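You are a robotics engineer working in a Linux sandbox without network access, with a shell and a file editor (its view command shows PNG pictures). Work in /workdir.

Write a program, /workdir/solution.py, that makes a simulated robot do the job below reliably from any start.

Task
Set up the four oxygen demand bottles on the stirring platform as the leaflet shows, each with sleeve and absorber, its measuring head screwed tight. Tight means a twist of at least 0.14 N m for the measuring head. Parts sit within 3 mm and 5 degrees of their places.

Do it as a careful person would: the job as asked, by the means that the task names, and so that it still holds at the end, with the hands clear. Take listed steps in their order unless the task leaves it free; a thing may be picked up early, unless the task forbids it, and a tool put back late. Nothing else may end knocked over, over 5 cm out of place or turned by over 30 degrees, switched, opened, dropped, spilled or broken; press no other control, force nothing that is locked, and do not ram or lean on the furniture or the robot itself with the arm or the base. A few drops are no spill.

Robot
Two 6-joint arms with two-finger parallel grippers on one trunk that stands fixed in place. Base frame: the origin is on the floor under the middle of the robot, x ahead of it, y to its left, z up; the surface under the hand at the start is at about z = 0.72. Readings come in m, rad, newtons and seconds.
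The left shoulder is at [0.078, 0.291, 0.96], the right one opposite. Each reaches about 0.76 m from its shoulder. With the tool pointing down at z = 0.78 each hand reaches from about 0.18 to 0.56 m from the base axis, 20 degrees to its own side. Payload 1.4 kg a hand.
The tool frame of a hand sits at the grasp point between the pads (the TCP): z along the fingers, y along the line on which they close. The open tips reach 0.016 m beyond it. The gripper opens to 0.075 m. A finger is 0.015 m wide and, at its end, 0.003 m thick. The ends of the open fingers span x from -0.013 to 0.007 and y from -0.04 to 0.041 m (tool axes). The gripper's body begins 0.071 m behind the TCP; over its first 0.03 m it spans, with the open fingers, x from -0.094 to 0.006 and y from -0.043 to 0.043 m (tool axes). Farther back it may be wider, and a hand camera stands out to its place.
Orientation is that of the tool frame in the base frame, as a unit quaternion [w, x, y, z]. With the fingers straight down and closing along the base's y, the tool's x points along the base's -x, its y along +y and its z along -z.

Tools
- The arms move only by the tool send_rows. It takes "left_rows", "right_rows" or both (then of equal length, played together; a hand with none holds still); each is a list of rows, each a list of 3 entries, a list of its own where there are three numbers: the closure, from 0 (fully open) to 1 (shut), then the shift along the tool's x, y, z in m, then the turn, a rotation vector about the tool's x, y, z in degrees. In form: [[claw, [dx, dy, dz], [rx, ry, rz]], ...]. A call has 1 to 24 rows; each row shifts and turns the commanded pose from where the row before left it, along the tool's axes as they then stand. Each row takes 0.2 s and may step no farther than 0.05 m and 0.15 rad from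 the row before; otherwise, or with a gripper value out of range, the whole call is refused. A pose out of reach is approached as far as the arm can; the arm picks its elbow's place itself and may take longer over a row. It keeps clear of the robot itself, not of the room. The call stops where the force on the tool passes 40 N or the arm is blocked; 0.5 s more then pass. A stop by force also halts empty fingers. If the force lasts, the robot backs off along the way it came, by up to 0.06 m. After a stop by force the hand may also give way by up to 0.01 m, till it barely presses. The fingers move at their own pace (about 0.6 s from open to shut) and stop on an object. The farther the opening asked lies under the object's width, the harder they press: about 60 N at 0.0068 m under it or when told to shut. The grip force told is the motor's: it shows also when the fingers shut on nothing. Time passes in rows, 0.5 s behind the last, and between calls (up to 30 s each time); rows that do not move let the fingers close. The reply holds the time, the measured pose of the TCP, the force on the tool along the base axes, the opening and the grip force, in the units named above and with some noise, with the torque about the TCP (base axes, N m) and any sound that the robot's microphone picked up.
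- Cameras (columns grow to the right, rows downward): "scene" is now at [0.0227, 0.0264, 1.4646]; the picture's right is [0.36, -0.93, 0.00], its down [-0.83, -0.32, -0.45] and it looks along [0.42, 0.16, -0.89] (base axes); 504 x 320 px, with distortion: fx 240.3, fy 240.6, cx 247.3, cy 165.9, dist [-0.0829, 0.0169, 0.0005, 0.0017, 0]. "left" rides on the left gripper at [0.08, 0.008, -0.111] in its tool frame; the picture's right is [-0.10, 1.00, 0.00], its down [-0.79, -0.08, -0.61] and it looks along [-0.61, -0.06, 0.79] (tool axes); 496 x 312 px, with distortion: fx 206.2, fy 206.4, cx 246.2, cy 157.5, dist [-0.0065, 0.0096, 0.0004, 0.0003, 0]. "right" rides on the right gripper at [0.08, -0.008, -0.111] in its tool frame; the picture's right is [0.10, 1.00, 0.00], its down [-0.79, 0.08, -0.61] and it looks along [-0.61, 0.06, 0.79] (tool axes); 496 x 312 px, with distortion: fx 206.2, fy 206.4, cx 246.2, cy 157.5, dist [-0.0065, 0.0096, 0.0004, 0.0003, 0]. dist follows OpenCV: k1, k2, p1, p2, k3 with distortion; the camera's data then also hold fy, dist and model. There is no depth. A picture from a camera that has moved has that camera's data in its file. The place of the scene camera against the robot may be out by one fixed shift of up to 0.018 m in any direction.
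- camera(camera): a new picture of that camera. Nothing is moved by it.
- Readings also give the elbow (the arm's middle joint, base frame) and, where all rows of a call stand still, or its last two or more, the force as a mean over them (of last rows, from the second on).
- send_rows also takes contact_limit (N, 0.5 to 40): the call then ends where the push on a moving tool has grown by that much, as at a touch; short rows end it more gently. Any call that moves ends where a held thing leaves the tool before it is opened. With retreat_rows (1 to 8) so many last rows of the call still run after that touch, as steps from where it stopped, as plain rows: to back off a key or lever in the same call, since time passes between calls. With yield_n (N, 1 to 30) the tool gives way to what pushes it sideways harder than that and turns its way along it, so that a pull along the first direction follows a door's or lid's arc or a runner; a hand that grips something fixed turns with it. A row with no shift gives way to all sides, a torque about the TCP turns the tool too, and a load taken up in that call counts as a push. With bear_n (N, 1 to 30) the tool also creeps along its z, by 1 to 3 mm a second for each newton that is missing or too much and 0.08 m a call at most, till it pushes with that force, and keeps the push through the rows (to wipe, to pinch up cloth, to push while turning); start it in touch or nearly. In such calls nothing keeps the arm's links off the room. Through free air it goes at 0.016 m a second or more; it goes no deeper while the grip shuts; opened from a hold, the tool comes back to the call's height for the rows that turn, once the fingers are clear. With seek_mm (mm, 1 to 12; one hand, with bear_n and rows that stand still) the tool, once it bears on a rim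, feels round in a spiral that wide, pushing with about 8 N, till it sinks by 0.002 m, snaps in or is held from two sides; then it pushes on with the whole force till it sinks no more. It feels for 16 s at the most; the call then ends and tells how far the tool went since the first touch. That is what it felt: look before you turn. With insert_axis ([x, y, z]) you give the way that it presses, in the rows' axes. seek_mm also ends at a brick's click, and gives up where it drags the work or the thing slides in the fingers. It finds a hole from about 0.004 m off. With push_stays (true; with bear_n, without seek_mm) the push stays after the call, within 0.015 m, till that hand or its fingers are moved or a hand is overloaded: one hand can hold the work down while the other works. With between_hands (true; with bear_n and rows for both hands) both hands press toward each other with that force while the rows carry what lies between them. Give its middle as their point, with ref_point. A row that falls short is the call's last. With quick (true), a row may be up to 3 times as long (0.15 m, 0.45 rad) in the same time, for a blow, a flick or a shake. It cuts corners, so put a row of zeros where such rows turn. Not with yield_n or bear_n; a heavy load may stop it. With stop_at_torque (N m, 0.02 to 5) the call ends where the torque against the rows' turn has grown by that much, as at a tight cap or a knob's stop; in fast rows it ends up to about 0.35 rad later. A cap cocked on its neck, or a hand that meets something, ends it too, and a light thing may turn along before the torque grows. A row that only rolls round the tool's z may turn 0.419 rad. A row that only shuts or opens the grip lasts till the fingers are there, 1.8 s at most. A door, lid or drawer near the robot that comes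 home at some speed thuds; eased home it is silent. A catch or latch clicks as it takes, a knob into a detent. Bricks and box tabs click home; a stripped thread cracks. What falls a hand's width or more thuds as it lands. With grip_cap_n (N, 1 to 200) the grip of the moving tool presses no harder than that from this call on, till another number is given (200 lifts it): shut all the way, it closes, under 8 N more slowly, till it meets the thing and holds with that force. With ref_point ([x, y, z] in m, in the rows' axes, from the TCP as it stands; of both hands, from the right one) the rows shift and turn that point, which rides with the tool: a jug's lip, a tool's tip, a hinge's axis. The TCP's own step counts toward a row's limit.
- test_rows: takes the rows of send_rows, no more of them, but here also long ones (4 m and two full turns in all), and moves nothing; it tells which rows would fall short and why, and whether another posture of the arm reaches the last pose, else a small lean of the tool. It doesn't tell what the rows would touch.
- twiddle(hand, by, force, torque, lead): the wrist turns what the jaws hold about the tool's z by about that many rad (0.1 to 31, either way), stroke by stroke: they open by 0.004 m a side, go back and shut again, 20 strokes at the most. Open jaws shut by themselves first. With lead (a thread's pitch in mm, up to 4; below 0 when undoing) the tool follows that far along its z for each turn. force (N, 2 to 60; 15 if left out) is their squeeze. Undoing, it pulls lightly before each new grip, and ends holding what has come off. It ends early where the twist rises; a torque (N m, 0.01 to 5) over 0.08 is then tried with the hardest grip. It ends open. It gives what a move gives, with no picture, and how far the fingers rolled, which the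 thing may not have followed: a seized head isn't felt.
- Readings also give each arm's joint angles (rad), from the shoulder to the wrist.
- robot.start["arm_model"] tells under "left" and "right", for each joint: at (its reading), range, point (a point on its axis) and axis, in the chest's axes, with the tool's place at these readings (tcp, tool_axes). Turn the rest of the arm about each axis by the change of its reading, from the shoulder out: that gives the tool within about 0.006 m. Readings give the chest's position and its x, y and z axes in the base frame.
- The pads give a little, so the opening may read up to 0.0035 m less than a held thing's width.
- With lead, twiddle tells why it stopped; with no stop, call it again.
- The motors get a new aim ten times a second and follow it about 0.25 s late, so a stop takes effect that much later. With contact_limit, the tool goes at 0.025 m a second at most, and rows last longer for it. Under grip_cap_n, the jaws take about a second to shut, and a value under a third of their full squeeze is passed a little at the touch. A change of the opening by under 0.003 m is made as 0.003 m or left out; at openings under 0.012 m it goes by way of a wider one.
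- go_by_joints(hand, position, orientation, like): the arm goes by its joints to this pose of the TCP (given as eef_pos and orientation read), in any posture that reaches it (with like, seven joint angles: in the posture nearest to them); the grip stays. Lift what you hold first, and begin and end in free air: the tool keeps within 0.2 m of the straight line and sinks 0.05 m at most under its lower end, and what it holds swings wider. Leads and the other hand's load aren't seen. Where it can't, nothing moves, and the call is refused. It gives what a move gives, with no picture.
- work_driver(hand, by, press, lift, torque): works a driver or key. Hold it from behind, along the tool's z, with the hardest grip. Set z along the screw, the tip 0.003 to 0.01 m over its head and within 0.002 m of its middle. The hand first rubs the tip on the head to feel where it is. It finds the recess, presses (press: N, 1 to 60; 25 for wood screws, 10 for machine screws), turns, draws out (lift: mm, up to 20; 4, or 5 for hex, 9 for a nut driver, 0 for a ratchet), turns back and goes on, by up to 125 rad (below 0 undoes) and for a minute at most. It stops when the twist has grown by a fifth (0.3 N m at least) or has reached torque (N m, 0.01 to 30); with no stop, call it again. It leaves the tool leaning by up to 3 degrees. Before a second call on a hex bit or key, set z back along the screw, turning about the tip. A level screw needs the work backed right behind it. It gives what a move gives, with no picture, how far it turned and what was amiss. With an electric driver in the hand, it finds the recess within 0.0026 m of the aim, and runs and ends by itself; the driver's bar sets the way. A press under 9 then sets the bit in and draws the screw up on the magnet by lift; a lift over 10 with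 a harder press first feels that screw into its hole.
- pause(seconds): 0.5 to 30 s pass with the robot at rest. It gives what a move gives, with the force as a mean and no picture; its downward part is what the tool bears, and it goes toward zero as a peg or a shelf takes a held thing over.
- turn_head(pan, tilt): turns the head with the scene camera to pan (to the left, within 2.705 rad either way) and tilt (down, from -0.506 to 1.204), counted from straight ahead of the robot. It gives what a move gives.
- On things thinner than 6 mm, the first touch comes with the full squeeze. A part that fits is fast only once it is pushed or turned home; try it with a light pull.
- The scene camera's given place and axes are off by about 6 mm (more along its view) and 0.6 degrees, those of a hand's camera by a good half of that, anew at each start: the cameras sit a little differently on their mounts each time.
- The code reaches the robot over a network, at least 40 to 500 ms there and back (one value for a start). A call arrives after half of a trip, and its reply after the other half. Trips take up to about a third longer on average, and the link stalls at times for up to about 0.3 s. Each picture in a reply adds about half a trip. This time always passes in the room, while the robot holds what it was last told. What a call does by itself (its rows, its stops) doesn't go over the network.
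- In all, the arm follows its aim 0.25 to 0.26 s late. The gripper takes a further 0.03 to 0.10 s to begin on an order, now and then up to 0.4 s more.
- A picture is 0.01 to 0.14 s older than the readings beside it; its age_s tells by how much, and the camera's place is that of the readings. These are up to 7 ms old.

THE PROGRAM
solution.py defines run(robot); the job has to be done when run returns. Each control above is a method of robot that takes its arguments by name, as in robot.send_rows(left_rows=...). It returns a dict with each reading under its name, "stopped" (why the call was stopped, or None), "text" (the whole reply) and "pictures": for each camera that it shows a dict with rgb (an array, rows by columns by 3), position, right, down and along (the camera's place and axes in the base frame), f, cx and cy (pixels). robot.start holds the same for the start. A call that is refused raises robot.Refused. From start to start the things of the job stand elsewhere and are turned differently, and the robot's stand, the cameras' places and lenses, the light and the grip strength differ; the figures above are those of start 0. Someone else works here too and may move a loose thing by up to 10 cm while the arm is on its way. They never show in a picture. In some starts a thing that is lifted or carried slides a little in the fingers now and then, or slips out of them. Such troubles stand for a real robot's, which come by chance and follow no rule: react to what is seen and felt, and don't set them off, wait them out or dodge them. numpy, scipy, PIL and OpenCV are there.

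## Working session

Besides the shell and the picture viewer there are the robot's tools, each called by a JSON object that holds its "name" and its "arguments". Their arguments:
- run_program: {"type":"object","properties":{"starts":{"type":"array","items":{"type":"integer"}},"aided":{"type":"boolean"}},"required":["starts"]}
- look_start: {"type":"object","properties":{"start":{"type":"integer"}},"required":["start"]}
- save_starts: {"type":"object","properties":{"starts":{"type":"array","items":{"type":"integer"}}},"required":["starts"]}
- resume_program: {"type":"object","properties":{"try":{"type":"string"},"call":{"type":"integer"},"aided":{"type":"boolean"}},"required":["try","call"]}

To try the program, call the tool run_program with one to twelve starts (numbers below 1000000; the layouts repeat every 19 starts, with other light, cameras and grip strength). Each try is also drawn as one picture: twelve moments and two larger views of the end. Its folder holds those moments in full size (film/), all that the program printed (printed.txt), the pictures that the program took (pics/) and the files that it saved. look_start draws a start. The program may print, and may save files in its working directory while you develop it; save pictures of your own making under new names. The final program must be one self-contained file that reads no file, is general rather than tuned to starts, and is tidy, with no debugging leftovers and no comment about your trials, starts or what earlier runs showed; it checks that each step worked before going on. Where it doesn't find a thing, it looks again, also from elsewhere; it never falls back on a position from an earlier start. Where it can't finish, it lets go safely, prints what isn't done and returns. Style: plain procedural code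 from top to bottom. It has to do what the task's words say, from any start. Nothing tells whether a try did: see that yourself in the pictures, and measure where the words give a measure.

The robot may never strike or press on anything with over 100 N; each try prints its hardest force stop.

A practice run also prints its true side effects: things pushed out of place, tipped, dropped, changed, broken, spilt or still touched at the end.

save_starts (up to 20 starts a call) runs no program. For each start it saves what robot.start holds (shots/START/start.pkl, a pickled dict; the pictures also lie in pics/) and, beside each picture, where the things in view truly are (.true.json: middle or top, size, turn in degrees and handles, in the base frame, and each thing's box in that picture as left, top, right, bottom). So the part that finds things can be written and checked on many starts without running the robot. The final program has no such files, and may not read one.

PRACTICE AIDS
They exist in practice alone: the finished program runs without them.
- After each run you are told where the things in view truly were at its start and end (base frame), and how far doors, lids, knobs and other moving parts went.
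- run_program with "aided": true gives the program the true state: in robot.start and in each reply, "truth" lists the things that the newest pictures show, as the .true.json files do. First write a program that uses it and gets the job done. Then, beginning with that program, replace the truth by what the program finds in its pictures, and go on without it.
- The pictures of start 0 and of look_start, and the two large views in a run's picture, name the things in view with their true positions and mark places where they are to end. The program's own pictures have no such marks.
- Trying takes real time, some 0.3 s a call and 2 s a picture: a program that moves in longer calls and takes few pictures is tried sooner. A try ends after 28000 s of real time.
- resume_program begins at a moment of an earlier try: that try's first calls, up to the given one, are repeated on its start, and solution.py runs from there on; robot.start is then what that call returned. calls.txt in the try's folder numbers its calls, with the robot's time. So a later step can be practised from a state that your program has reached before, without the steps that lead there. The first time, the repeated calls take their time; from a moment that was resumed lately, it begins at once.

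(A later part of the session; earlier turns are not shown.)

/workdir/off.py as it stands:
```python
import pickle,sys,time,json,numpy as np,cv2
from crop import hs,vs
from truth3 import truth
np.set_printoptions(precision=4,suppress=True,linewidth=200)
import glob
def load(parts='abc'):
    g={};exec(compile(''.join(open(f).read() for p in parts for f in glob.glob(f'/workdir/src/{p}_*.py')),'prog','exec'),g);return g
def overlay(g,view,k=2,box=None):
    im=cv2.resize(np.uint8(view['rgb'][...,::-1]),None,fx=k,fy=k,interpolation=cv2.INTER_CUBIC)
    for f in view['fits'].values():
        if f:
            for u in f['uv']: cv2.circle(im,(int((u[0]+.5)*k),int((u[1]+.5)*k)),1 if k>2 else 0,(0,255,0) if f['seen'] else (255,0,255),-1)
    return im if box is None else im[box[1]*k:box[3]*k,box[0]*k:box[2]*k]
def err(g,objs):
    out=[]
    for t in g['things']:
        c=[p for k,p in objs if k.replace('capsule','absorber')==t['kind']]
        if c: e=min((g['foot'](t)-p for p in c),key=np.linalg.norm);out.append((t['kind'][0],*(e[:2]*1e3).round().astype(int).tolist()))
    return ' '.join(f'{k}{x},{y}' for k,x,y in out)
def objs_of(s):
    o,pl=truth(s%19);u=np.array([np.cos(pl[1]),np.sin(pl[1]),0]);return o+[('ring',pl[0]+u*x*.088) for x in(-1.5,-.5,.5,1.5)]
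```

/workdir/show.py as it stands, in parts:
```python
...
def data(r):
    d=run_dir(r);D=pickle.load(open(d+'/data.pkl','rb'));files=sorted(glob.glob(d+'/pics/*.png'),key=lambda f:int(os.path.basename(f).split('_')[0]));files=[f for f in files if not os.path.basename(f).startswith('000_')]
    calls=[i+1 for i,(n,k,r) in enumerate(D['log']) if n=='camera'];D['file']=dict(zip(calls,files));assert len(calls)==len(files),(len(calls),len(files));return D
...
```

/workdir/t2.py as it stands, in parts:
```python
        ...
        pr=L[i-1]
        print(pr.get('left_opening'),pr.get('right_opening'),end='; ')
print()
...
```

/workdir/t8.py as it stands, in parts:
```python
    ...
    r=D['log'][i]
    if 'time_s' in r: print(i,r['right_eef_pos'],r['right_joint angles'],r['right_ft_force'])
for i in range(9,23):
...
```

```bash
cd /workdir && sed -n 110,133p src/b_belief.py; sed -n 1,290p src/c_vision.py
```

```text
    pitch = 0.04 * np.array([z, 0, -x, 0, 1])
    return np.diag([0.0015, 0.0002, 0.002, 0.003, 0]) ** 2 + np.outer(pitch, pitch)


def unsettle(thing, share=1.0):
    belief['cov'][np.ix_(thing['at'], thing['at'])] += share ** 2 * looseness(thing)


def foot(thing):
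    return thing_frame(thing)[0] if thing['hand'] else belief['mean'][thing['at'][:3]]


def every(kind):
    return [thing for thing in things if thing['kind'] == kind]


def loose(kind):
    return [thing for thing in every(kind) if not thing['on'] and not thing['hand']]


def held(hand):
    return next((thing for thing in things if thing['hand'] == hand), None)


# ---------------------------------------------------------------- pictures

def picture_axes(picture):
    left, _, right = np.linalg.svd(np.array([picture['right'], picture['down'], picture['along']]).T)
    return left @ right


def camera_frame(view):
    """The true place and axes of the camera at a fresh or kept view, and their slopes."""
    if 'at' in view:
        errors = belief['mean'][view['at']]
        return (view['pose'][0] + errors[:3], rotation(errors[3:]) @ view['pose'][1],
                np.eye(len(belief['mean']))[view['at']])
    point, axes, slopes = hand_frame(view['camera'])
    place, turn = arms[view['camera']]['mount']
    return point + axes @ place, axes @ turn, carried(slopes, axes @ place)


def keep(view):
    """Let the filter go on refining the pose from which a hand's picture was taken."""
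    at = new_unknowns(np.zeros(6), np.zeros(6))
    eye, axes, slopes = camera_frame(view)
    restate(at, np.zeros(6), np.zeros(6), slopes)
    view.update(at=at, pose=(eye, axes))
    return view


def project(view, points):
    """Pixels of points that are given in the camera's own axes."""
    depth = np.maximum(points[..., 2], 1e-3)
    x, y = points[..., 0] / depth, points[..., 1] / depth
    k1, k2, p1, p2, k3 = view['dist']
    r2 = np.minimum(x * x + y * y, 3.0)
    gain = 1 + r2 * (k1 + r2 * (k2 + r2 * k3))
    u = view['f'] * (x * gain + 2 * p1 * x * y + p2 * (r2 + 2 * x * x)) + view['cx']
    v = view['fy'] * (y * gain + p1 * (r2 + 2 * y * y) + 2 * p2 * x * y) + view['cy']
    return np.clip(np.stack([u, v], -1), -3000, 3000)


def pixels(view, points):
    return project(view, (points - view['eye']) @ view['axes'])


def sample(image, uv):
    """The image between its pixels; zero outside it."""
    flat = uv.reshape(-1, 2).astype(np.float32)
    padded = np.pad(flat, ((0, 256 - len(flat) % 256), (0, 0))).reshape(-1, 256, 2)
    values = cv2.remap(image, padded, None, cv2.INTER_LINEAR)
    return values.reshape(padded.size // 2, -1)[:len(flat)].reshape(uv.shape[:-1] + image.shape[2:])


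def blank_out(mask, uv):
    cv2.fillConvexPoly(mask, cv2.convexHull(np.round(uv).reshape(-1, 2).astype(np.int32)), 0)


def free_of_fingers(view):
    """A mask of the pixels in which a camera isn't looking at its own hand."""
    mask = np.ones(view['rgb'].shape[:2], np.float32)
    if view['camera'] in SIDE:
        place, axes = arms[view['camera']]['mount']
        pad = np.array([0, arms[view['camera']]['opening'] / 2, 0])
        finger = np.vstack([[[-0.06, 0.025, -0.085], [0.0067, 0.025, -0.075],
                             [0.0067, 0.025, -0.052]], FINGER, [[-0.07, 0, -0.075]]]) + pad
        rail = np.array([[0.007, 0.058, -0.062], [0.007, -0.058, -0.062], [0, -0.058, -0.13],
                         [0, 0.058, -0.13]])
        for shape in (finger, finger * [1, -1, 1], rail):
            uv = project(view, (shape - place) @ axes)
            cv2.fillPoly(mask, [np.round(uv).astype(np.int32)], 0)
    mask[:3] = mask[-3:] = mask[:, :3] = mask[:, -3:] = 0
    return cv2.erode(mask, np.ones((5, 5)))


def colour_maps(view):
    """For each kind, how much each pixel looks like it, counted from the grey of the bench."""
    logs = np.log(cv2.GaussianBlur(view['rgb'], (0, 0), 0.7) + 4)
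    light, red = logs.mean(2), logs[..., 0] - logs[..., 1]
    grey = (view['free'] > 0) & (light >= np.percentile(light[view['free'] > 0], 35))
    red -= np.median(red[grey])
    small = np.uint8(np.clip(light[::4, ::4] * 45, 0, 255))
    around = cv2.resize(cv2.medianBlur(small, 21), light.shape[::-1]) / np.float32(45)
    thin = light - cv2.morphologyEx(light, cv2.MORPH_OPEN, np.ones((15, 15)))
    teal = ramp(red, -0.1, -0.3)
    dark = ramp(light - np.median(light[grey]), -0.15, -0.5)
    return {'ring': (ramp(thin, 0.1, 0.35) - teal + 1) / 2,
            'card': ramp(light - np.median(light[grey]), 0.0, 0.2),
            'head': ramp(light - around, 0.03, 0.25) * (1 - teal),
            'sleeve': ramp(red, 0.4, 0.75), 'bottle': ramp(red, 0.05, 0.22) * dark,
            'absorber': ramp(light - around, 0.0, 0.2) * ramp(thin, 0.05, 0.25) * (1 - teal)}


def new_view(camera, picture):
    view = dict(picture, camera=camera, rgb=picture['rgb'].astype(np.float32), fits={})
    if camera == 'scene':
        view.update(at=belief['scene'], pose=(view['position'], picture_axes(view)))
    view['free'] = free_of_fingers(view)
    view['maps'] = colour_maps(view)
    view['eye'], view['axes'], _ = camera_frame(view)
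    return view


def find_edges(view, uv, normals, is_stripe, reach):
    """Offset and strength of the colour edge or dark stripe nearest each pixel along its normal."""
    steps = np.arange(-reach - 2, reach + 2.1, 0.5)
    line = uv[:, None] + steps[:, None] * normals[:, None]
    tangents = normals[:, None, ::-1] * [0.8, -0.8]
    colours = sum(sample(view['rgb'], line + k * tangents) for k in (-1, 0, 1)) / 3
    change = colours[:, 3:-1] - colours[:, 1:-3]
    change = np.linalg.norm(change[:, :-2] + 2 * change[:, 1:-1] + change[:, 2:], axis=-1) / 4
    dip = (np.minimum(colours[:, :-6], colours[:, 6:]) + colours[:, :-6] + colours[:, 6:]) / 3
    change[is_stripe] = np.maximum(dip - colours[:, 3:-3], 0).sum(-1)[is_stripe] * 0.6
    before, peak, after, steps = change[:, :-2], change[:, 1:-1], change[:, 2:], steps[4:-4]
    merit = ((peak >= before) & (peak > after)) * np.sqrt(peak) * np.exp(-(steps / reach) ** 2 / 2)
    best = np.arange(len(uv)), merit.argmax(1)
    bow = np.minimum(before - 2 * peak + after, -1e-6)[best]
    offsets = steps[best[1]] + np.clip(0.25 * (before - after)[best] / bow, -0.5, 0.5)
    return offsets, peak[best] * (merit[best] > 0)


def fit_edges(view, shape, slopes, prior, x, blur=0.5):
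    """Refine the numbers x, which move a shape's pixels by their slopes, till these lie on edges."""
    across = np.einsum('ni,nik->nk', shape['normals'], slopes)
    for reach in blur + np.array([2.5, 1.5, 1.0]):
        offsets, strength = find_edges(view, shape['uv'] + slopes @ x, shape['normals'],
                                       shape['stripe'], round(2 * reach) / 2)
        found = offsets + across @ x
        for _ in range(3):
            support = ramp(strength, 2, 12) / (1 + ((found - across @ x) / (0.4 * reach)) ** 2)
            weights = support / blur ** 2 * min(1, 40 / len(support))
            information, pull = across.T @ (across * weights[:, None]), across.T @ (weights * found)
            x = np.linalg.solve(information + np.linalg.inv(prior), pull)
    return x, information, pull, support.mean()


def locate_mount(hand, views):
    """Find from the outline of the open fingers where the hand's camera truly sits."""
    place, axes = arms[hand]['mount']
    spots = np.r_[np.linspace(0.1, 2.95, 36), 3.5, np.linspace(4.3, 6.6, 24)]
    edge = np.stack([np.interp(spots, range(len(FINGER)), c) for c in FINGER.T], 1)
    edge[:, 1] += arms[hand]['opening'] / 2
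    run_on = edge + 1e-4 * unit(np.diff(FINGER, axis=0))[spots.astype(int)]
    edge, run_on = [np.vstack([points, points * [1, -1, 1]]) - place for points in (edge, run_on)]
    normals = unit(project(views[0], run_on @ axes) - project(views[0], edge @ axes))[:, ::-1]
    normals *= np.repeat([[-1, 1], [1, -1]], len(spots), 0)
    shifts = np.array(list(itertools.product(np.arange(-0.012, 0.0121, 0.0015), repeat=3)))
    tried = project(views[0], (edge - shifts[:, None]) @ axes)
    contrast = 0
    for view in views:
        light = cv2.GaussianBlur(np.log(view['rgb'].mean(2) + 20), (0, 0), 1)
        step = sample(light, tried + 2 * normals) - sample(light, tried - 2 * normals)
        contrast += np.clip(step, -0.5, 0.5).mean(1)
    shift = shifts[contrast.argmax()]
    uv = project(views[0], (edge - shift) @ axes)
    slopes = np.stack([project(views[0], (edge - shift - d) @ axes) - uv
                       for d in 1e-5 * np.eye(3)], -1) / 1e-5
    shape = {'uv': uv, 'normals': normals, 'stripe': np.zeros(len(uv), bool)}
    fits = [fit_edges(view, shape, slopes, 0.002 ** 2 * np.eye(3), np.zeros(3)) for view in views]
    shift = shift + np.linalg.solve(sum(fit[1] for fit in fits), sum(fit[2] for fit in fits))
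    arms[hand]['mount'] = place + shift, axes


# ---------------------------------------------------------------- outlines

def behind(profile, points, eye):
    """Which points a round body hides from the eye; all are given in the body's own axes."""
    start, run = profile[:-1], np.diff(profile, axis=0)
    nr, nz = run[:, 1], -run[:, 0]
    plane = nr * start[:, 0] + nz * start[:, 1]
    rays = eye - points
    e, f = plane - nz * points[:, 2:], -nz * rays[:, 2:]
    a = nr ** 2 * (rays[:, :2] ** 2).sum(1, keepdims=True) - f * f
    b = nr ** 2 * (rays[:, :2] * points[:, :2]).sum(1, keepdims=True) - e * f
    c = nr ** 2 * (points[:, :2] ** 2).sum(1, keepdims=True) - e * e
    root = np.sqrt(np.maximum(b * b - a * c, 0)) * (nr != 0)
    t = (np.stack([root, -root]) - b) / np.where(a == 0, 1e-30, a)
    r = np.hypot(points[:, :1] + t * rays[:, :1], points[:, 1:2] + t * rays[:, 1:2])
    z = points[:, 2:] + t * rays[:, 2:]
    share = ((r - start[:, 0]) * run[:, 0] + (z - start[:, 1]) * run[:, 1]) / (run ** 2).sum(1)
    met = np.abs(nr * r + nz * z - plane) < 1e-5 * np.hypot(nr, nz)
    return (met & (t > 1e-4) & (t < 1) & (share >= 0) & (share <= 1)).any((0, 2))


def contour(kind, eye, spacing):
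    """Points, tangents and normals along a round body's flanks (0), rims (1) and stripes (2)."""
    profile = PROFILE[kind]
    run = np.diff(profile, axis=0)
    facing = unit(run[:, ::-1] * [1, -1])
    away, toward = np.hypot(eye[0], eye[1]), np.arctan2(eye[1], eye[0])
    rows = []
    for i, (r, z) in enumerate(profile[:-1]):
        cos = (r - facing[i, 1] * (eye[2] - z) / max(facing[i, 0], 1e-6)) / away
        if facing[i, 0] > 0.05 and abs(cos) < 1:
            count = max(1, round(np.hypot(*run[i]) * away / np.hypot(away, eye[2] - z) / spacing))
            rows += [[*(profile[i] + run[i] * (k + 0.5) / count), sign * np.arccos(cos), *facing[i], 0]
                     for k in range(count) for sign in (-1, 1)]
        if i and r:
            angles = np.linspace(0, 2 * np.pi, max(12, int(2 * np.pi * r / spacing)), endpoint=False)
            below, above = [(away * np.cos(angles) - r) * n[0] + (eye[2] - z) * n[1] > 0
                            for n in facing[i - 1:i + 1]]
            convex = run[i - 1] @ facing[i] > 0
            shown = (below != above) & convex | below & above & (i in CREASES[kind])
            normal = unit(facing[i - 1] + facing[i])
            rows += [[r, z, angle, *normal, 1] for angle in angles[shown]]
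    rows += [[RADIUS[kind], z, angle, 1, 0, 2] for z in STRIPES.get(kind, []) for angle in (-0.6, 0, 0.6)
             if spacing < 0.0033 * away / np.hypot(away, eye[2] - z)]
    r, z, angle, nr, nz, style = np.array(rows).T[..., None]
    out = heading(toward + angle[:, 0])
    points, normals = out * r + UP * z, out * nr + UP * nz
    tangents = np.where(style, np.cross(UP, out), UP * nr - out * nz)
    seen = ~behind(profile, points + 1e-4 * normals, eye)
    return points[seen], tangents[seen], normals[seen], style[seen, 0] == 2


def body_frame(thing):
    """Foot and axes of a thing as it looks; a held sleeve is squeezed flat."""
    place, axes, _ = thing_frame(thing)
    if thing['hand'] and thing['kind'] == 'sleeve':
        axes = axes * [1, np.clip(arms[thing['hand']]['opening'] / 0.0218, 0.4, 1), 1]
    return place, axes


def hidden_by_robot(view, points):
    """Which points lie behind the robot's chest or behind an arm other than the camera's own."""
    eye = view['eye']
    rays = points - eye
    share = (CHEST[6] - eye[2]) / np.minimum(rays[..., 2], -1e-6)
    level = eye + rays * share[..., None]
    hidden = (share > 0) & (share < 1) & (np.abs(level[..., :2]) < CHEST[3:5]).all(-1)
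    for centres, radii in view['balls']:
        along = unit(rays) @ (centres - eye).T
        aside = ((centres - eye) ** 2).sum(1) - along ** 2
        nearer = (along > 0) & (along < np.linalg.norm(rays, axis=-1, keepdims=True) + radii)
        hidden |= (nearer & (aside < (radii + 0.002) ** 2)).any(-1)
    return hidden


def outline(view, thing, spacing=2.5):
    """The part of a thing's outline that should show in the view: points, pixels, their normals."""
    place, axes = body_frame(thing)
    kind, eye = thing['kind'], view['eye']
    middle = (place + UP * HEIGHT[kind] / 2 - eye) @ view['axes']
    if middle[2] < 0.04 or np.abs(middle[:2]).max() > 1.5 * middle[2]:
        return None
    scale = view['f'] / middle[2]
    *vectors, stripe = contour(kind, np.linalg.solve(axes, eye - place), spacing / scale)
    points, tangents, normals = vectors[0] @ axes.T + place, vectors[1] @ axes.T, vectors[2] @ axes.T
    uv = pixels(view, points)
    across = unit(pixels(view, points + 1e-4 * tangents) - uv)[:, ::-1] * [1, -1]
    across[((pixels(view, points + 1e-4 * normals) - uv) * across).sum(1) < 0] *= -1
    seen = (sample(view['free'], uv) > 0.99) & ~hidden_by_robot(view, points)
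    if kind == 'absorber' and not thing['hand']:
        seen &= points[:, 2] > TABLE + 0.028
    for other, (origin, frame) in view['bodies']:
        aside = np.cross(unit(place - eye), origin - eye)
        if other is not thing and np.linalg.norm(aside) < 0.16:
            local = (np.vstack([points, eye]) - origin) @ np.linalg.inv(frame).T
            seen &= ~behind(PROFILE[other['kind']] * [1.02, 1], local[:-1], local[-1])
    if seen.sum() < 8:
        return None
    return {'kind': kind, 'points': points[seen], 'uv': uv[seen], 'normals': across[seen],
            'stripe': stripe[seen], 'share': seen.mean(), 'scale': scale}


def align(view):
    """While a camera's pose is still vague, first bring all outlines onto their colours at once."""
    eye, axes, slopes = camera_frame(view)
    spread = slopes @ belief['cov'] @ slopes.T + np.diag([0.002 ** 2] * 3 + [0] * 3)
    if np.trace(spread[3:, 3:]) < 0.02 ** 2:
        return
    shapes = list(filter(None, (outline(view, thing, 6) for thing in things)))
    best = np.zeros((40, 6))
    for blur, scatter, count in ((3, 1.1, 80), (2.5, 0.25, 25), (2, 0.12, 20), (1.5, 0.06, 20)):
        tried = np.repeat(best, count, 0)
        tried += scatter * job['random'].multivariate_normal(np.zeros(6), spread, len(tried))
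        turned = Rotation.from_rotvec(tried[:, 3:]).as_matrix() @ axes
        merit = -0.05 * (tried @ np.linalg.inv(spread) * tried).sum(1)
        for shape in shapes:
            colour = cv2.GaussianBlur(view['maps'][shape['kind']], (0, 0), blur)
            uv = project(view, (shape['points'] - eye - tried[:, None, :3]) @ turned)
            step = shape['normals'] * blur * (0.8 if shape['kind'] in ('ring', 'absorber') else 1.5)
            contrast = sample(colour, uv - step) - sample(colour, uv + step)
            merit += (contrast * sample(view['free'], uv + step)).sum(1) / np.sqrt(len(step))
        best = tried[np.argsort(-merit)[:40]]
    belief['mean'] += belief['cov'] @ slopes.T @ np.linalg.solve(spread, best[0])


def colour_contrast(view, shape, uv):
    """How much more the inside of an outline at these pixels has its kind's colour than the outside."""
    step = shape['normals'] * max(1.3, 8 * SOFTNESS[shape['kind']] * shape['scale'])
    colour = view['maps'][shape['kind']]
    return (sample(colour, uv - step) - sample(colour, uv + step)).mean(-1)
```

```bash
cd /workdir && cat sim.py; cat t34.py; cat e22.py; cat res.py; cat e21.py; cat lg.sh
```

```text
"""Offline stand-in: perfect arms, crude pictures, crude grasping."""
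import os;os.environ['OMP_NUM_THREADS']=os.environ['OPENBLAS_NUM_THREADS']='1'
from off import *
from scipy.spatial.transform import Rotation as Rot
G=load('a');forward,inverse,heading,UP,PROFILE=[G[k] for k in('forward','inverse','heading','UP','PROFILE')]
COL={'ring':(205,205,195),'bottle':(55,35,25),'sleeve':(120,45,35),'head':(215,212,200),'absorber':(215,215,205)}
WIDTH={'bottle':.055,'sleeve':.0164,'absorber':.011,'head':.051}
class Sim:
    class Refused(Exception): pass
    def __init__(s,n):
        s.start=pickle.load(open(f'/workdir/shots/{n%19}/start.pkl','rb'));s.t=0;s.calls=0;s.hook=None;s.worst={}
        s.objs=[{'kind':k.replace('capsule','absorber'),'p':np.array(p),'R':np.eye(3),'hand':None,'turn':0} for k,p in objs_of(n)]
        for o in s.objs:
            if o['kind']=='ring': o['p'][2]=0.748
        s.pl=truth(n%19)[1];rng=np.random.default_rng(n)
        extra=json.load(open('/workdir/extra.json')).get(str(n%19),{}) if os.path.exists('/workdir/extra.json') else {}
        for k,p in extra.get('things',[]): s.objs.append({'kind':k,'p':np.array([*p,.72]),'R':np.eye(3),'hand':None,'turn':0})
        for k,y in(('head',-.2),('bottle',.5)):
            while sum(o['kind']==k for o in s.objs)<4:
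                p=np.array([rng.uniform(.25,.6),y+rng.uniform(-.15,.15),.72])
                if min(np.linalg.norm((p-o['p'])[:2]) for o in s.objs)>.095: s.objs.append({'kind':k,'p':p,'R':np.eye(3),'hand':None,'turn':0})
        a=s.pl[1]%np.pi;s.leaf=extra.get('leaflet') or [*(s.pl[0]+heading(a-np.pi/2)*.24)[:2],a]
        s.arm={}
        for h in('left','right'):
            q=np.delete(s.start[h+'_joint angles'],2);P,A,_=forward(h,q);pic=s.start['pictures'][h]
            s.arm[h]={'q':q,'cmd':(P,A),'open':.075,'T':0,'mount':((pic['position']-P)@A,A.T@np.array([pic['right'],pic['down'],pic['along']]).T)}
        s.scene=dict(s.start['pictures']['scene']);s.start=dict(s.start,**s.reply());s.start['pictures']={c:s.render(c) for c in('scene','left','right')}
    def reply(s,text=''):
        s.calls+=1;r={'stopped':None,'text':text,'pictures':{},'time_s':s.t}
        for h,a in s.arm.items():
            r.update({h+'_joint angles':np.insert(a['q'],2,0).round(3).tolist(),h+'_eef_pos':forward(h,a['q'])[0].round(4).tolist(),h+'_opening':a['open'],h+'_grasp_force':40.*any(o['hand']==h for o in s.objs),h+'_wrist_torque':[0,0,a['T']],h+'_ft_force':[0,0,0]})
        return r
    def floor(s,o):
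        z=0.72+0.007*(o['kind']=='absorber')
        for b in s.objs:
            d=np.hypot(*(o['p']-b['p'])[:2]);k=(o['kind'],b['kind'])
            S={('bottle','ring'):(0,.004,.014),('sleeve','bottle'):(.091,.004,.125),('absorber','sleeve'):(.004,.0018,.046),('head','bottle'):(.119-min(o['turn'],4*np.pi)/(4*np.pi)*.008,.0035,.128)}.get(k)
            if S and d<.02 and not b['hand']: z=max(z,b['p'][2]+(S[0] if d<S[1] else S[2]))
        return z
    def put(s,h,P,A):
        a=s.arm[h];a['cmd']=(P,A);o=next((o for o in s.objs if o['hand']==h),None);q=inverse(h,P,A)
        w=2.5*(o['kind']=='bottle')+.6*(o['kind']=='head') if o else 0;Jz=forward(h,a['q'])[2][2]/G['STIFFNESS'];F=G['FRICTION']*1.15;aim=q
        def at(f): x=aim-Jz*(w-f);return np.clip(a['q'],x-F,x+F)
        q=at(0)
        if o:
            z0=s.floor(o);old=o['R'],o['p'];on=o['kind']=='head' and .85<old[1][2]<.8675
            def zf(f): P,A,_=forward(h,at(f));return (P+A@o['rel'][0])[2]
            f=0
            if zf(0)<z0 and old[1][2]>z0-.002:
                lo,hi=0,40
                for _ in range(12): f=(lo+hi)/2;lo,hi=(f,hi) if zf(f)<z0 else (lo,f)
            q=at(f);P,A,_=forward(h,q);o['p'],o['R']=P+A@o['rel'][0],A@o['rel'][1]
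            if o['kind']=='bottle' and any(b['kind']=='head' and np.hypot(*(b['p']-old[1])[:2])<.01 for b in s.objs): o['R'],o['p']=old
            if on and (f>0 or o['turn']>.5):
                o['turn']-=Rot.from_matrix(o['R']@old[0].T).as_rotvec()[2];a['T']=float(np.clip((o['turn']-4*np.pi)*16,0,2.5));o['R']=Rot.from_rotvec([0,0,Rot.from_matrix(o['R']).as_rotvec()[2]]).as_matrix()
                if not any(b['hand'] and b['kind']=='bottle' for b in s.objs): o['turn']=min(o['turn'],4*np.pi+.1*(f>18));a['T']=.1
                o['p']=old[1].copy();o['p'][2]=s.floor(o)
        a['q']=q;s.t+=.2
        if s.hook: s.hook(s,h,o)
        P,A,_=forward(h,q);c,r=G['arm_balls'](h,P,A,a['open']);g='left' if h=='right' else 'right'
        far=[b for b in s.objs if not b['hand'] and np.hypot(*(b['p']-P)[:2])>.03]
        gaps={'thing':G['box_gap'](c,r,[[*b['p'][:2],0,0,0,G['RADIUS'][b['kind']]*(.6 if b['kind']=='bottle' and k else 1),b['p'][2]+(G['HEIGHT'][b['kind']] if k else min(.09,G['HEIGHT'][b['kind']]))] for b in far for k in(0,1)]),'body':G['box_gap'](c,r,G['BODY']),'table':(c[:,2]-r).min()-.72,
              'arm':G['ball_gap'](c,r,*G['arm_balls'](g,*forward(g,s.arm[g]['q'])[:2],s.arm[g]['open']))}
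        for k,v in gaps.items(): s.worst[k]=min(s.worst.get(k,(1,0)),(round(float(v),3),s.calls))
    def let_go(s,o):
        o['hand']=None;o['R']=np.eye(3);o['p'][2]=s.floor(o)
    def send_rows(s,left_rows=None,right_rows=None,**kw):
        for h,rows in(('left',left_rows),('right',right_rows)):
            assert rows is None or 1<=len(rows)<=24
            for c,d,w in rows or []:
                a=s.arm[h];assert np.linalg.norm(d)<=.05 and np.linalg.norm(w)<=8.59,(d,w);P,A=a['cmd'];s.put(h,P+A@d,A@Rot.from_rotvec(w,degrees=True).as_matrix())
                P,A,_=forward(h,a['q']);o=next((o for o in s.objs if o['hand']==h),None)
                if c<.75:
                    if o: s.let_go(o)
                    a['open']=.075*(1-c);a['T']=0
                elif not o:
                    tip=P+A[:,2]*.014;near=[b for b in s.objs if b['kind']!='ring' and np.hypot(*(b['p']-tip)[:2])<.015 and 0<tip[2]-b['p'][2]<G['HEIGHT'][b['kind']]+.004]
                    if near and a['open']>0:
                        o=max(near,key=lambda b:WIDTH[b['kind']] if b['kind']!='bottle' else 0.001)
                        if o['p'][2]<.74: o['p']=o['p']-A[:,1]*((o['p']-P)@A[:,1])
                        o['hand']=h;o['rel']=((o['p']-P)@A,A.T@o['R']);a['open']=WIDTH[o['kind']]
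                    else: a['open']=0.
        return s.reply()
    def go_by_joints(s,hand,position,orientation): s.put(hand,np.array(position),Rot.from_quat(np.roll(orientation,-1)).as_matrix());return s.reply()
    def turn_head(s,pan,tilt):
        al=heading(np.float64(pan))*np.cos(tilt)-UP*np.sin(tilt);r=heading(np.float64(pan-np.pi/2));s.scene.update(along=al,right=r,down=np.cross(al,r));return s.reply()
    def pause(s,seconds): return s.reply()
    def camera(s,camera): s.calls+=1;return {'pictures':{camera:s.render(camera)},'text':'','stopped':None}
    def render(s,c):
        if c=='scene': p=dict(s.scene);E=np.array(p['position']);X=np.array([p['right'],p['down'],p['along']]).T
        else:
            p=dict(pickle.load(open('/workdir/shots/0/start.pkl','rb'))['pictures'][c]) if not hasattr(s,'pp') or c not in s.pp else dict(s.pp[c]);s.pp=getattr(s,'pp',{})|{c:p}
            P,A,_=forward(c,s.arm[c]['q']);E=P+A@s.arm[c]['mount'][0];X=A@s.arm[c]['mount'][1];p=dict(p,position=E,right=X[:,0],down=X[:,1],along=X[:,2])
        p['dist']=[0]*5;H,W=p['rgb'].shape[:2];K=3;im=np.full((H*K,W*K,3),(160,160,152),np.uint8)
        def uv(x):
            l=(np.reshape(x,(-1,3))-E)@X
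            if l[:,2].min()<.01: return None
            return np.round(((np.c_[p['f']*l[:,0]/l[:,2]+p['cx'],p['fy']*l[:,1]/l[:,2]+p['cy']]+.5)*K-.5).clip(-2e4,2e4)*16).astype(np.int32)
        def hull(x,col):
            u=uv(x)
            if u is not None: cv2.fillConvexPoly(im,cv2.convexHull(u),col,8,4)
        def box(c,a,l,w,z0,z1,col): hull([np.r_[c[:2],z]+heading(np.float64(a))*l*i+heading(np.float64(a+np.pi/2))*w*j for i in(-1,1) for j in(-1,1) for z in(z0,z1)],col)
        a=s.leaf[2];hull([np.r_[s.leaf[:2],.72]+heading(np.float64(a))*i*.21+(UP+.3*heading(np.float64(a-np.pi/2)))*z for i in(-1,1) for z in(0,.27)],(215,210,195))
        box(s.pl[0],s.pl[1],.185,.055,.72,.748,(55,95,95));C=heading(np.arange(40)*np.pi/20);items=[]
        for o in s.objs:
            if o['kind']=='ring':
                o_,i_=uv([o['p']+C*.0351+UP*z for z in(0,.014)]),uv(o['p']+C*.0307+UP*.014)
                if o_ is not None:
                    m=im.copy();cv2.fillConvexPoly(im,cv2.convexHull(o_),COL['ring'],8,4);k=np.zeros(im.shape[:2],np.uint8);k2=k.copy();cv2.fillConvexPoly(k,cv2.convexHull(i_),1,8,4);cv2.fillConvexPoly(k2,cv2.convexHull(uv(o['p']+C*.029)),1,8,4);im[(k&k2)>0]=(55,95,95)
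                continue
            pr=PROFILE[o['kind']];top=pr[:,1].argmax()
            for (r0,z0),(r1,z1) in zip(pr[1:top],pr[2:top+1]):
                lo=z0
                if o['kind']=='absorber' and not o['hand'] and o['p'][2]<.73: lo=max(z0,.016)
                for b in s.objs:
                    if (o['kind'],b['kind']) in(('sleeve','bottle'),('absorber','sleeve')) and np.hypot(*(o['p']-b['p'])[:2])<.004: lo=max(lo,b['p'][2]+G['HEIGHT'][b['kind']]-o['p'][2])
                if z1>=lo: items.append((-round(np.hypot(*(o['p']-E)[:2])/.02),-abs(o['p'][2]+z1-E[2]),o['p']+np.vstack([C*r0+UP*lo,C*r1+UP*z1])@o['R'].T,(35,35,35) if o['kind']=='head' and z1<.0171 else COL[o['kind']]))
        for it in sorted(items,key=lambda i:i[:2]): hull(*it[2:])
        if c=='scene': box(np.array([.11,0]),0,.045,.43,.86,.86,(70,68,68))
        for h,a in s.arm.items():
            P,A,_=forward(h,a['q'])
            if h==c:
                for k in(1,-1):
                    u=uv(P+((np.vstack([[[-0.06,0.025,-0.065],[0.0067,0.025,-0.06]],G['FINGER']])+[0,a['open']/2,0])*[1,k,1])@A.T)
                    if u is not None: cv2.fillPoly(im,[u],(30,30,32),8,4)
            else:
                for x,r in zip(*G['arm_balls'](h,P,A,a['open'])):
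                    u=uv(x)
                    if u is not None: cv2.circle(im,tuple(u[0].tolist()),int(16*K*p['f']*r/np.linalg.norm(x-E)),(30,30,32),-1,8,4)
        p['rgb']=cv2.GaussianBlur(cv2.resize(im,(W,H),interpolation=cv2.INTER_AREA),(0,0),.6);return p
    def verdict(s):
        want={'bottle':.748,'sleeve':.839,'absorber':.843,'head':.859}
        return {k:sum(o['kind']==k and abs(o['p'][2]-z)<.002 and (k!='head' or o['turn']>4*np.pi+.03) for o in s.objs) for k,z in want.items()}
if __name__=='__main__':
    src=open('/workdir/solution.py').read()
    for n in map(int,sys.argv[1:]):
        os.makedirs(f'/tmp/sim{n}',exist_ok=True);os.chdir(f'/tmp/sim{n}');g={};exec(compile(src,'/workdir/solution.py','exec'),g);s=Sim(n);print('==',n);g['run'](s);print(*s.verdict().values(),s.worst,round(s.t))
from replay import *
ims=[]
for r in ('028_start1995','028_start2002'):
    g=program();D=data(r);n=min(D['marks']);S=pickle.loads(D['marks'][n]);g['belief'].update(S['belief']);g['arms'].update(S['arms']);g['things'][:]=S['things'];g['job'].update(S['job'])
    p=D['log'][5][2]['pictures']['scene'];v=g['new_view']('scene',dict(p,rgb=cv2.imread(D['file'][6])[...,::-1].copy()))
    T=[x for n,k,q in D['log'] for x in q.get('truth') or [] if 'oxygen demand leaflet' in x['name']][0];print(T)
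    pl=[x for x in D['start']['truth'] if 'platform' in x['name']][0];off=(g['platform']()[0]-pl['centre'])*[1,1,0]
    im=cv2.resize(cv2.imread(D['file'][6]),None,fx=4,fy=4,interpolation=cv2.INTER_CUBIC);a=g['heading'](np.radians(T['yaw']+180));w=g['heading'](np.radians(T['yaw']+90));c=np.r_[T['centre'][:2],.72]+off
    P=[c+a*s*.21+w*d+g['UP']*z for s,d,z in((-1,0,.265),(-1,-.0965,0),(1,-.0965,0),(1,0,.265))]
    cv2.polylines(im,[np.int32((g['pixels'](v,np.array(P))+.5)*64)],True,(0,255,0),1,cv2.LINE_AA,4);u=np.int32(g['pixels'](v,c+[0,0,.1])*4)
    ims.append(im[max(u[1]-260,0):u[1]+260,u[0]-300:u[0]+300])
cv2.imwrite('/workdir/v/x.png',hs(ims))


def dev_main(robot):
    wake_up(robot)
    survey()
    rng = np.random.default_rng(int(abs(robot.start['left_eef_pos'][0]) * 1e4))
    ways = [('B', 0.04, 18.5, 200), ('D', 0.028, 25, 200), ('E', 0.027, 21, 200), ('F', 0.028, 0, 3)]
    shift = rng.integers(4)
    out = []
    for i, part in enumerate(every('sleeve')):
        name, tips, width, cap = ways[(i + shift) % 4]
        costs = grip_costs('sleeve', foot(part), obstacles([foot(part)]))
        h, t, a = np.unravel_index(costs.argmin(), costs.shape)
        hand = list(SIDE)[h]; arm = arms[hand]
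        az, tilt = bearing(shoulder(hand), foot(part)) + TURNS[a], TILTS[t]
        park(OTHER[hand])
        set_claw(hand, 0.3, grip_cap_n=cap)
        for k in range(8):
            off = rng.uniform(-1, 1, 3) * [0.003, 0.002, 0.002]
            def pose():
                p, ax = grip_pose('sleeve', foot(part), az, tilt)
                return p + UP * (tips - 0.04 + off[2]) + heading(az) * off[0] + ax[:, 1] * off[1], ax
            if not close_in(hand, [part], pose, 0.045):
                out.append((name, 'unseen')); break
            t0 = true_of(part); p0 = forward(hand, arm['q'])[0]
            set_claw(hand, 1 - width / 75)
            o1 = arm['opening'], arm['squeeze']; t1 = true_of(part)
            attach(part, hand)
            lift(hand, 0.03, 0.008)
            look(hand); t2 = true_of(part); p2 = forward(hand, arm['q'])[0]
            o2 = arm['opening'], arm['squeeze']
            ok = t2 and t2['foot_top_z'][0] > 0.735
            out.append((name, mm(off), round(np.degrees(tilt)), o1, o2, t1 and t1['tilt'], t2 and t2['tilt'], t2 and mm(np.subtract(t2['centre'], t0['centre']) - (p2 - p0)), len(DEV['log']) , tag(part)))
            if not ok:
                set_claw(hand, 0.3); forget(part); lift(hand, 0.03); break
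            lift(hand, 0.7205 - t2['foot_top_z'][0], 0.004)
            let_go(hand, None)
            look(hand); t3 = true_of(part)
            if not t3 or t3['tilt'] > 10:
                out.append((name, 'fell')); forget(part); break
            stand(part, None)
    pickle.dump(out, open('out.pkl', 'wb'))


def restore(robot, run, call):
    S = pickle.loads(pickle.load(open('/workdir/runs/%s/data.pkl' % run, 'rb'))['marks'][call])
    belief.update(S['belief']); arms.update(S['arms']); things[:] = S['things']; job.update(S['job'], robot=robot)
    job['overview'] = S['overview']
    DEV['n'] = max(int(t['tag'][1:]) for t in things)
    take_readings(robot.start)


def restore(robot, run, call):
    S = pickle.loads(pickle.load(open('/workdir/runs/%s/data.pkl' % run, 'rb'))['marks'][call])
    belief.update(S['belief']); arms.update(S['arms']); things[:] = S['things']; job.update(S['job'], robot=robot)
    job['overview'] = S['overview']
    DEV['n'] = max(int(t['tag'][1:]) for t in things)
    take_readings(robot.start)


def dev_main(robot):
    restore(robot, '026_start3', 208)
    part, support, carry = next_carry('sleeve')
    hand = carry['hand']
    park(OTHER[hand])
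    set_claw(hand, 0.3, grip_cap_n=200)
    pose = lambda: grip_pose('sleeve', foot(part), carry['take'], carry['tilt'])
    close_in(hand, [part], pose, 0.035)
    arm = arms[hand]
    def note(s):
        look(hand); t = true_of(part)
        print(s, arm['opening'], arm['squeeze'], mm(t['centre']), t['size'][:2], t['tilt'])
    for w in (22, 21, 20, 19, 18, 17, 16, 15):
        set_claw(hand, 1 - w / 75); note(w)
        set_claw(hand, 0.6)
    for cap in (1, 2, 3):
        settle(hand, *pose())
        set_claw(hand, 1.0, grip_cap_n=cap); note('cap%d' % cap)
        set_claw(hand, 0.6)
# compact log: lg.sh run lo hi [all]
awk -v lo=$2 -v hi=$3 '{n=substr($1,2)+0} n>=lo && n<=hi' runs/$1*/dev.txt | if [ -z "$4" ]; then grep -v " look "; else cat; fi | sed 's/  */ /g; s/, /,/g' | cut -c1-170
```

```bash
cd /workdir && ls runs/028_start2002 | head; grep -n "left the\|RECOVER\|>>" runs/028_start2002/dev.txt | cut -c1-260 | head -20; echo; grep -n "left the\|RECOVER\|>>" runs/028_start2005/dev.txt | cut -c1-260 | head; cat calls.py; cat tr.py
```

```text
calls.txt
data.pkl
dev.txt
film
film.png
pics
printed.txt
solution.py
177:#338 RECOVER s11
277:#578 RECOVER h6
450:#1153 >> ['stopped in row 7 (right hand): the held thing left the tool; the commanded pose is now the measured one']
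452:#1155 RECOVER h5
460:#1171 >> ['stopped in row 4 (right hand): the held thing left the tool; the commanded pose is now the measured one']

134:#223 >> ['stopped in row 9 (left hand): the held thing left the tool; the commanded pose is now the measured one']
172:#295 RECOVER s10
185:#311 RECOVER s21
192:#319 RECOVER s21
# calls.py run lo hi kind: readings and the truth of the things of a kind that change
from show import *
D=data(sys.argv[1]);last={}
for i in range(int(sys.argv[2]),int(sys.argv[3])+1):
    n,k,r=D['log'][i-1];t=[(np.round(np.array(x['centre'])*1e3).astype(int).tolist(),x['tilt']) for x in r.get('truth') or [] if sys.argv[4] in x['name']]
    new=[x for x in t if not any(np.abs(np.subtract(x[0],y[0])).max()<2 and abs(x[1]-y[1])<2 for y in last.get('t',[]))];last['t']=last.get('t',[])+new
    h=sys.argv[5] if len(sys.argv)>5 else 'left'
    if n=='camera':
        if new: print(i,k['camera'],new)
    else: print(i,round(r['time_s']),np.round(np.array(r[h+'_eef_pos'])*1e3).astype(int).tolist(),'o',r[h+'_opening'],'g',r[h+'_grasp_force'],'F',r[h+'_ft_force'],(r['stopped'] or '')[:40],*new)
# tr.py run lo hi x y hand: readings and the truth of what stands near x, y (mm)
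from show import *
D=pickle.load(open(run_dir(sys.argv[1])+'/data.pkl','rb'));p=np.array([float(sys.argv[4]),float(sys.argv[5])])/1e3;h=sys.argv[6];last=None
for i in range(int(sys.argv[2]),int(sys.argv[3])+1):
    n,k,r=D['log'][i-1]
    t=' '.join('%s %d,%d,%d t%d'%(x['name'].split()[-1][0],*np.round((np.array(x['centre'])-[*p,0])*1e3),x['tilt']) for x in r.get('truth') or [] if np.hypot(*(x['centre'][:2]-p))<.04 and x['name'].split()[-1] in('head','bottle'))
    if n=='camera': print(i,'cam',t if t!=last else '')
    else: print(i,'%d,%d,%d'%tuple(np.round((np.array(r[h+'_eef_pos'])-[*p,0])*1e3)),'o%.0f'%(r[h+'_opening']*1e3),'F%.0f,%.0f,%.0f'%tuple(r[h+'_ft_force']),t if t!=last else '',(r['stopped'] or '')[:40])
    last=t
```

```bash
cd /workdir && python3 calls.py 028_start2002 1150 1156 head right; python3 calls.py 028_start2002 1168 1172 head right; sh lg.sh 028_start2002 325 345; sh lg.sh 028_start2002 570 590 all;  sh lg.sh 028_start2005 280 320 all
```

```text
1150 1731 [462, -200, 765] o 0.075 g 0.0 F [-2.4, -0.1, 1.6]  ([577, -148, 747], 0) ([479, 208, 886], 0) ([460, -205, 747], 0) ([477, 296, 886], 0)
1151 1732 [460, -200, 764] o 0.075 g 0.1 F [-1.6, -0.4, 1.4] 
1152 1734 [460, -199, 764] o 0.0512 g 36.0 F [-1.9, -0.6, 2.5] 
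1153 1736 [462, -198, 812] o 0.0164 g 0.0 F [-0.6, -0.6, 0.4] stopped in row 7 (right hand): the held 
1154 1742 [332, -14, 964] o 0.0 g 40.2 F [-3.2, -3.3, -0.8] 
1155 1745 [474, 136, 967] o 0.0 g 40.6 F [-4.2, -4.4, -1.9] 
1156 1747 [474, 137, 967] o 0.075 g 0.2 F [-3.2, -3.0, -1.3] 
1168 1769 [459, -200, 767] o 0.075 g 0.1 F [-0.8, -0.5, 0.8]  ([577, -148, 747], 0) ([479, 208, 886], 0) ([460, -206, 747], 0) ([477, 296, 886], 0)
1169 1770 [459, -200, 767] o 0.0508 g 36.1 F [-0.5, -0.8, 1.4] 
1170 1772 [459, -200, 812] o 0.0508 g 35.8 F [0.9, 0.2, -3.3]  ([459, -206, 790], 0)
1171 1775 [431, -207, 861] o 0.0 g 15.1 F [-0.2, 0.1, 0.2] stopped in row 4 (right hand): the held  ([466, -209, 747], 0)
#335 close_in True left s11 [0.2,0.2,-0.3]
#338 take False s11 open 0.0524 0.1
#338 RECOVER s11
#341 CARRY s11 [0.5787 0.2023 0.7197] b13 left [ 45. -83. 1.] 1.6
#570 look right ok r0 r1 r2 s8 s9 s10 s11 b12 b13 b14 b15 a16 a17 a18 a19
#571 look left ok h4 h5 h6 h7 s8 s10 b12 b14 a18 a19
#571 seated True a19 [0.3,-0.1,0.0] [0. 0.] TRUE 0.843 0
#571 CARRY h6 [ 0.4785 -0.0998 0.7196] b13 left [ 35. -44. 1.] 0.3
#577 look left UNTRUSTED H5 H6 h7
#578 look left UNTRUSTED H5 H6 h7
#578 close_in False left h6 [-0.5,-2.5,51.3]
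#578 take False h6 open 0.075 0.0
#578 RECOVER h6
#582 look scene ok r0 r1 r2 r3 h4 h5 H6 h7 s8 s9 s10 s11 b12 b13 b14 b15 a16 a17 a18 a19
#582 new h20 [ 0.42 -0.12 0.72]
#582 CARRY h4 [ 0.2931 -0.2213 0.7201] b13 left [ 35. -66. 1.] 0.3
#587 look left ok H4 h5 h20
#588 look left ok h4 h5 h20
#280 look left ok r0 r1 r2 r3 h4 h5 h6 h7 s8 s9 s11* b12 b13 b14 b15
#281 look right ok r0 s8 s10 s11* b12 b13 b15
#281 line_up True s11 err [1.0,0.6,-0.8] in hand [0.8,0.3,-56.4] [ 0.4 -0.3] open 0.015 TRUE [-1.0,0.0] dz -0.2 tilt 1
#282 lower True [0.4,-0.7,-0.7]
#283 lower True [0.3,-0.2,1.9]
#283 let_go 0.0199 37.1
#287 look left ok r0 r1 r2 r3 h4 h5 h6 h7 s8 s9 s11 b12 b13 b14 b15
#288 look right ok r0 s8 s10 s11 b12 b13 b15
#288 seated True s11 [0.3,-0.2,-0.0] [0. 0.] TRUE 0.839 0
#288 CARRY s10 [0.2349 0.379 0.7198] b12 left [ 5. 72. -19.] 1.3
#294 look left UNTRUSTED S10
#295 look left UNTRUSTED S10
#295 close_in False left s10 [1.4,0.4,34.3]
#295 take False s10 open 0.0522 0.2
#295 RECOVER s10
#298 look scene ok r0 r1 r2 r3 h4 h5 h6 h7 s8 s9 S10 s11 b12 b13 b14 b15 a16 a17 a18 a19
#298 new s20 [0.3 0.345 0.72 ]
#300 look left ok r0 b12
#302 look left ok r0 r1 r2 r3 h4 h5 h6 h7 s8 s9 b12 b13 b14 b15 a16 a17 a18 a19
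#304 look left ok r0 r1 r2 r3 h4 h6 h7 s8 s9 s11 b12 b13 b14 b15
#306 look left ok r0 r1 r2 r3 h4 h5 h6 s8 s9 s11 b12 b13 b14 b15
#307 new s21 [0.3 0.345 0.72 ]
#307 CARRY s21 [0.295 0.34 0.72 ] b12 left [ 15. 50. -19.] 0.4
#310 look left ok r0 S21
#311 look left ok r0 S21
#311 close_in False left s21 [-0.2,-0.8,34.6]
#311 take False s21 open 0.0522 0.1
#311 RECOVER s21
#313 look scene ok r0 r1 r2 r3 h4 h5 h6 h7 s8 s9 s11 b12 b13 b14 b15 a16 a17 a18 a19 s21
#313 CARRY s21 [0.3005 0.3325 0.72 ] b12 right [55. 77. 58.] 0.9
#318 look right UNTRUSTED S21
#319 look right UNTRUSTED S21
#319 close_in False right s21 [1.2,0.7,39.9]
#319 take False s21 open 0.0528 0.0
#319 RECOVER s21Traceback (most recent call last):
  File "/workdir/calls.py", line 5, in <module>
    n,k,r=D['log'][i-1];t=[(np.round(np.array(x['centre'])*1e3).astype(int).tolist(),x['tilt']) for x in r.get('truth') or [] if sys.argv[4] in x['name']]
          ~~~~~~~~^^^^^
IndexError: list index out of range
```

```bash
cd /workdir && python3 - <<'E'
from show import *
D=data('028_start2005')
last=None
for i in range(1,320):
    n,k,r=D['log'][i-1]
    t=[(x['name'],np.round(np.array(x['centre'])*1e3).astype(int).tolist(),x['tilt'],x.get('yaw')) for x in r.get('truth') or [] if 'sleeve' in x['name'] and np.hypot(x['centre'][0]-.26,x['centre'][1]-.36)<.08]
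    if t and t!=last: print(i,n,k.get('camera'),r.get('time_s'),t);last=t
for i in range(286,300):
    n,k,r=D['log'][i-1]
    if n!='camera': print(i,r['time_s'],r['left_eef_pos'],r['right_eef_pos'],r['left_opening'], r['text'][-80:].replace('\n',' '))
E
cat runs/028_start2005/printed.txt | tail -5
```

```text
1 go_by_joints None 1.4 [('rubber sleeve', [234, 378, 743], 0, 138.0)]
293 send_rows None 448.5 [('rubber sleeve', [301, 347, 733], 83, 85.0)]
294 camera left None [('rubber sleeve', [302, 347, 734], 90, 66.0)]
295 camera left None [('rubber sleeve', [300, 348, 733], 81, 91.0)]
286 432.8 [0.4447, 0.0821, 0.9251] [0.4034, -0.0147, 0.966] 0.0522 [1.0, 0.0, 0.0], [0.0, 1.0, 0.0], [0.0, 0.0, 1.0]] head pan, tilt: [0.199, 1.03]
289 438.6 [0.445, 0.0818, 0.9259] [0.2003, -0.5399, 1.017] 0.0522 [1.0, 0.0, 0.0], [0.0, 1.0, 0.0], [0.0, 0.0, 1.0]] head pan, tilt: [0.199, 1.03]
290 440.4 [0.445, 0.0815, 0.9267] [0.0941, -0.5395, 1.0268] 0.0522 [1.0, 0.0, 0.0], [0.0, 1.0, 0.0], [0.0, 0.0, 1.0]] head pan, tilt: [0.199, 1.03]
291 441.1 [0.445, 0.0815, 0.9267] [0.0941, -0.5395, 1.0269] 0.0522 [1.0, 0.0, 0.0], [0.0, 1.0, 0.0], [0.0, 0.0, 1.0]] head pan, tilt: [0.199, 1.03]
292 446.6 [0.2587, 0.3726, 0.8878] [0.0941, -0.5397, 1.027] 0.0522 [1.0, 0.0, 0.0], [0.0, 1.0, 0.0], [0.0, 0.0, 1.0]] head pan, tilt: [0.199, 1.03]
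293 448.5 [0.2359, 0.3791, 0.8074] [0.0941, -0.5398, 1.0271] 0.0522 [1.0, 0.0, 0.0], [0.0, 1.0, 0.0], [0.0, 0.0, 1.0]] head pan, tilt: [0.199, 1.03]
296 454.1 [0.1041, 0.485, 1.0279] [0.0942, -0.5399, 1.0273] 0.0522 [1.0, 0.0, 0.0], [0.0, 1.0, 0.0], [0.0, 0.0, 1.0]] head pan, tilt: [0.199, 1.03]
297 455.5 [0.0981, 0.5359, 1.0249] [0.0941, -0.54, 1.0273] 0.0522 [1.0, 0.0, 0.0], [0.0, 1.0, 0.0], [0.0, 0.0, 1.0]] head pan, tilt: [0.199, 1.03]
299 458.7 [0.2726, 0.4462, 1.0175] [0.094, -0.5402, 1.0274] 0.0522 [1.0, 0.0, 0.0], [0.0, 1.0, 0.0], [0.0, 0.0, 1.0]] head pan, tilt: [0.199, 1.03]
  File "solution.py", line 1914, in too_many
    raise SystemError('gave up')
SystemError: gave up

calls 327 cpu 21
```

```bash
cd /workdir && cat replay.py show.py t33.py | head -90; sed -i 's/((-1,0,.265),(-1,-.0965,0),(1,-.0965,0),(1,0,.265))/((-1,.0965,.265),(-1,-.0965,0),(1,-.0965,0),(1,.0965,.265))/' t34.py && python3 t34.py
```

```text
import os;os.environ['OMP_NUM_THREADS']=os.environ['OPENBLAS_NUM_THREADS']='1'
from show import *
class Done(BaseException): pass
class Replay:
    class Refused(Exception): pass
    def __init__(s,r,until=10**9,hook=None): s.D=data(r);s.start=s.D['start'];s.n=0;s.until=min(until,len(s.D['log']));s.hook=hook
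    def __getattr__(s,name):
        def call(**kw):
            if s.n>=s.until: raise Done()
            n,k,r=s.D['log'][s.n];s.n+=1
            if n!=name: print('diverged',s.n,n,name);raise Done()
            if n=='camera': r=dict(r,pictures={c:dict(p,rgb=cv2.imread(s.D['file'][s.n])[...,::-1].copy()) for c,p in r['pictures'].items()})
            return r
        return call
def program(r=None):
    g={};f=run_dir(r)+'/solution.py' if r else '/workdir/solution.py';os.makedirs('/tmp/rp',exist_ok=True);os.chdir('/tmp/rp');exec(compile(open(f).read(),f,'exec'),g);return g
def replay(g,rob):
    try: g['dev_main'](g['Tap'](rob))
    except (Done,RuntimeError): pass
    os.chdir('/workdir')
from off import *
import os
def run_dir(r): return sorted(glob.glob(f'/workdir/runs/{r}*'))[0]
def data(r):
    d=run_dir(r);D=pickle.load(open(d+'/data.pkl','rb'));files=sorted(glob.glob(d+'/pics/*.png'),key=lambda f:int(os.path.basename(f).split('_')[0]));files=[f for f in files if not os.path.basename(f).startswith('000_')]
    calls=[i+1 for i,(n,k,r) in enumerate(D['log']) if n=='camera'];D['file']=dict(zip(calls,files));assert len(calls)==len(files),(len(calls),len(files));return D
def pic(D,n,k=2,box=None,dots=True):
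    im=cv2.imread(D['file'][n]);im=(255*(im/255.)**.75).astype(np.uint8);im=cv2.resize(im,None,fx=k,fy=k,interpolation=cv2.INTER_CUBIC)
    for name,f in D['fits'].get(n,{}).items() if dots else []:
        c=(0,255,0) if f['seen'] else (255,0,255)
        for u in f['uv']: cv2.circle(im,(int((u[0]+.5)*k),int((u[1]+.5)*k)),1 if k>2 else 0,c,-1)
        u=f['uv'][f['uv'][:,1].argmin()]*k;cv2.putText(im,f"{name} {f.get('score',0)*100:.0f}",(int(u[0])-25,int(u[1])-4),0,.38,(0,255,255),1)
    if box: im=im[int(box[1]*k):int(box[3]*k),int(box[0]*k):int(box[2]*k)].copy()
    cv2.putText(im,str(n),(3,14),0,.5,(0,0,255),2);return im
if __name__=='__main__':
    a=sys.argv[1:];D=data(a[0]);k=float(os.environ.get('K',1.5));box=eval(os.environ.get('B','None'));c=int(os.environ.get('C',2));ims=[pic(D,int(n),k,box,not os.environ.get('N')) for n in a[1:]]
    cv2.imwrite('/workdir/v/x.png',vs([hs(ims[i:i+c]) for i in range(0,len(ims),c)]))
from replay import *
ims=[]
for r in sys.argv[1:]:
    g=program();D=data(r);n=min(D['marks']);S=pickle.loads(D['marks'][n]);g['belief'].update(S['belief']);g['arms'].update(S['arms']);g['things'][:]=S['things'];g['job'].update(S['job'])
    p=D['log'][5][2]['pictures']['scene'];v=g['new_view']('scene',dict(p,rgb=cv2.imread(D['file'][6])[...,::-1].copy()))
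    im=cv2.imread(D['file'][6]);os.chdir('/workdir');new=g['find_leaflet'](v)
    for b,c in((S['job']['leaflet'],(0,0,255)),(new,(0,255,0))):
        if not b: continue
        b=b[0];a=g['heading'](b[2]);w=g['heading'](b[2]-np.pi/2);P=[np.r_[b[:2],.72]+a*s*.21-w*.1+(g['UP']+.3*w)*z for s,z in((-1,.265),(-1,0),(1,0),(1,.265))]
        cv2.polylines(im,[np.int32(g['pixels'](v,np.array(P))*16)],True,c,1,cv2.LINE_AA,4)
    T=[x['centre'] for n,k,q in D['log'] for x in q.get('truth') or [] if 'oxygen demand leaflet' in x['name']][:1]
    print(r,np.round(new[0][:3],3) if new else None,T)
    ims.append(im[:190,130:430])
cv2.imwrite('/workdir/v/x.png',vs([hs(ims[i:i+4]) for i in range(0,len(ims),4)]))
{'name': 'oxygen demand leaflet', 'centre': [0.796, 0.151, 0.853], 'size': [0.42, 0.193, 0.265], 'yaw': -94.0, 'tilt': 0, 'foot_top_z': [0.72, 0.985]}
{'name': 'oxygen demand leaflet', 'centre': [0.728, 0.179, 0.853], 'size': [0.42, 0.193, 0.265], 'yaw': -89.0, 'tilt': 0, 'foot_top_z': [0.72, 0.985]}
```

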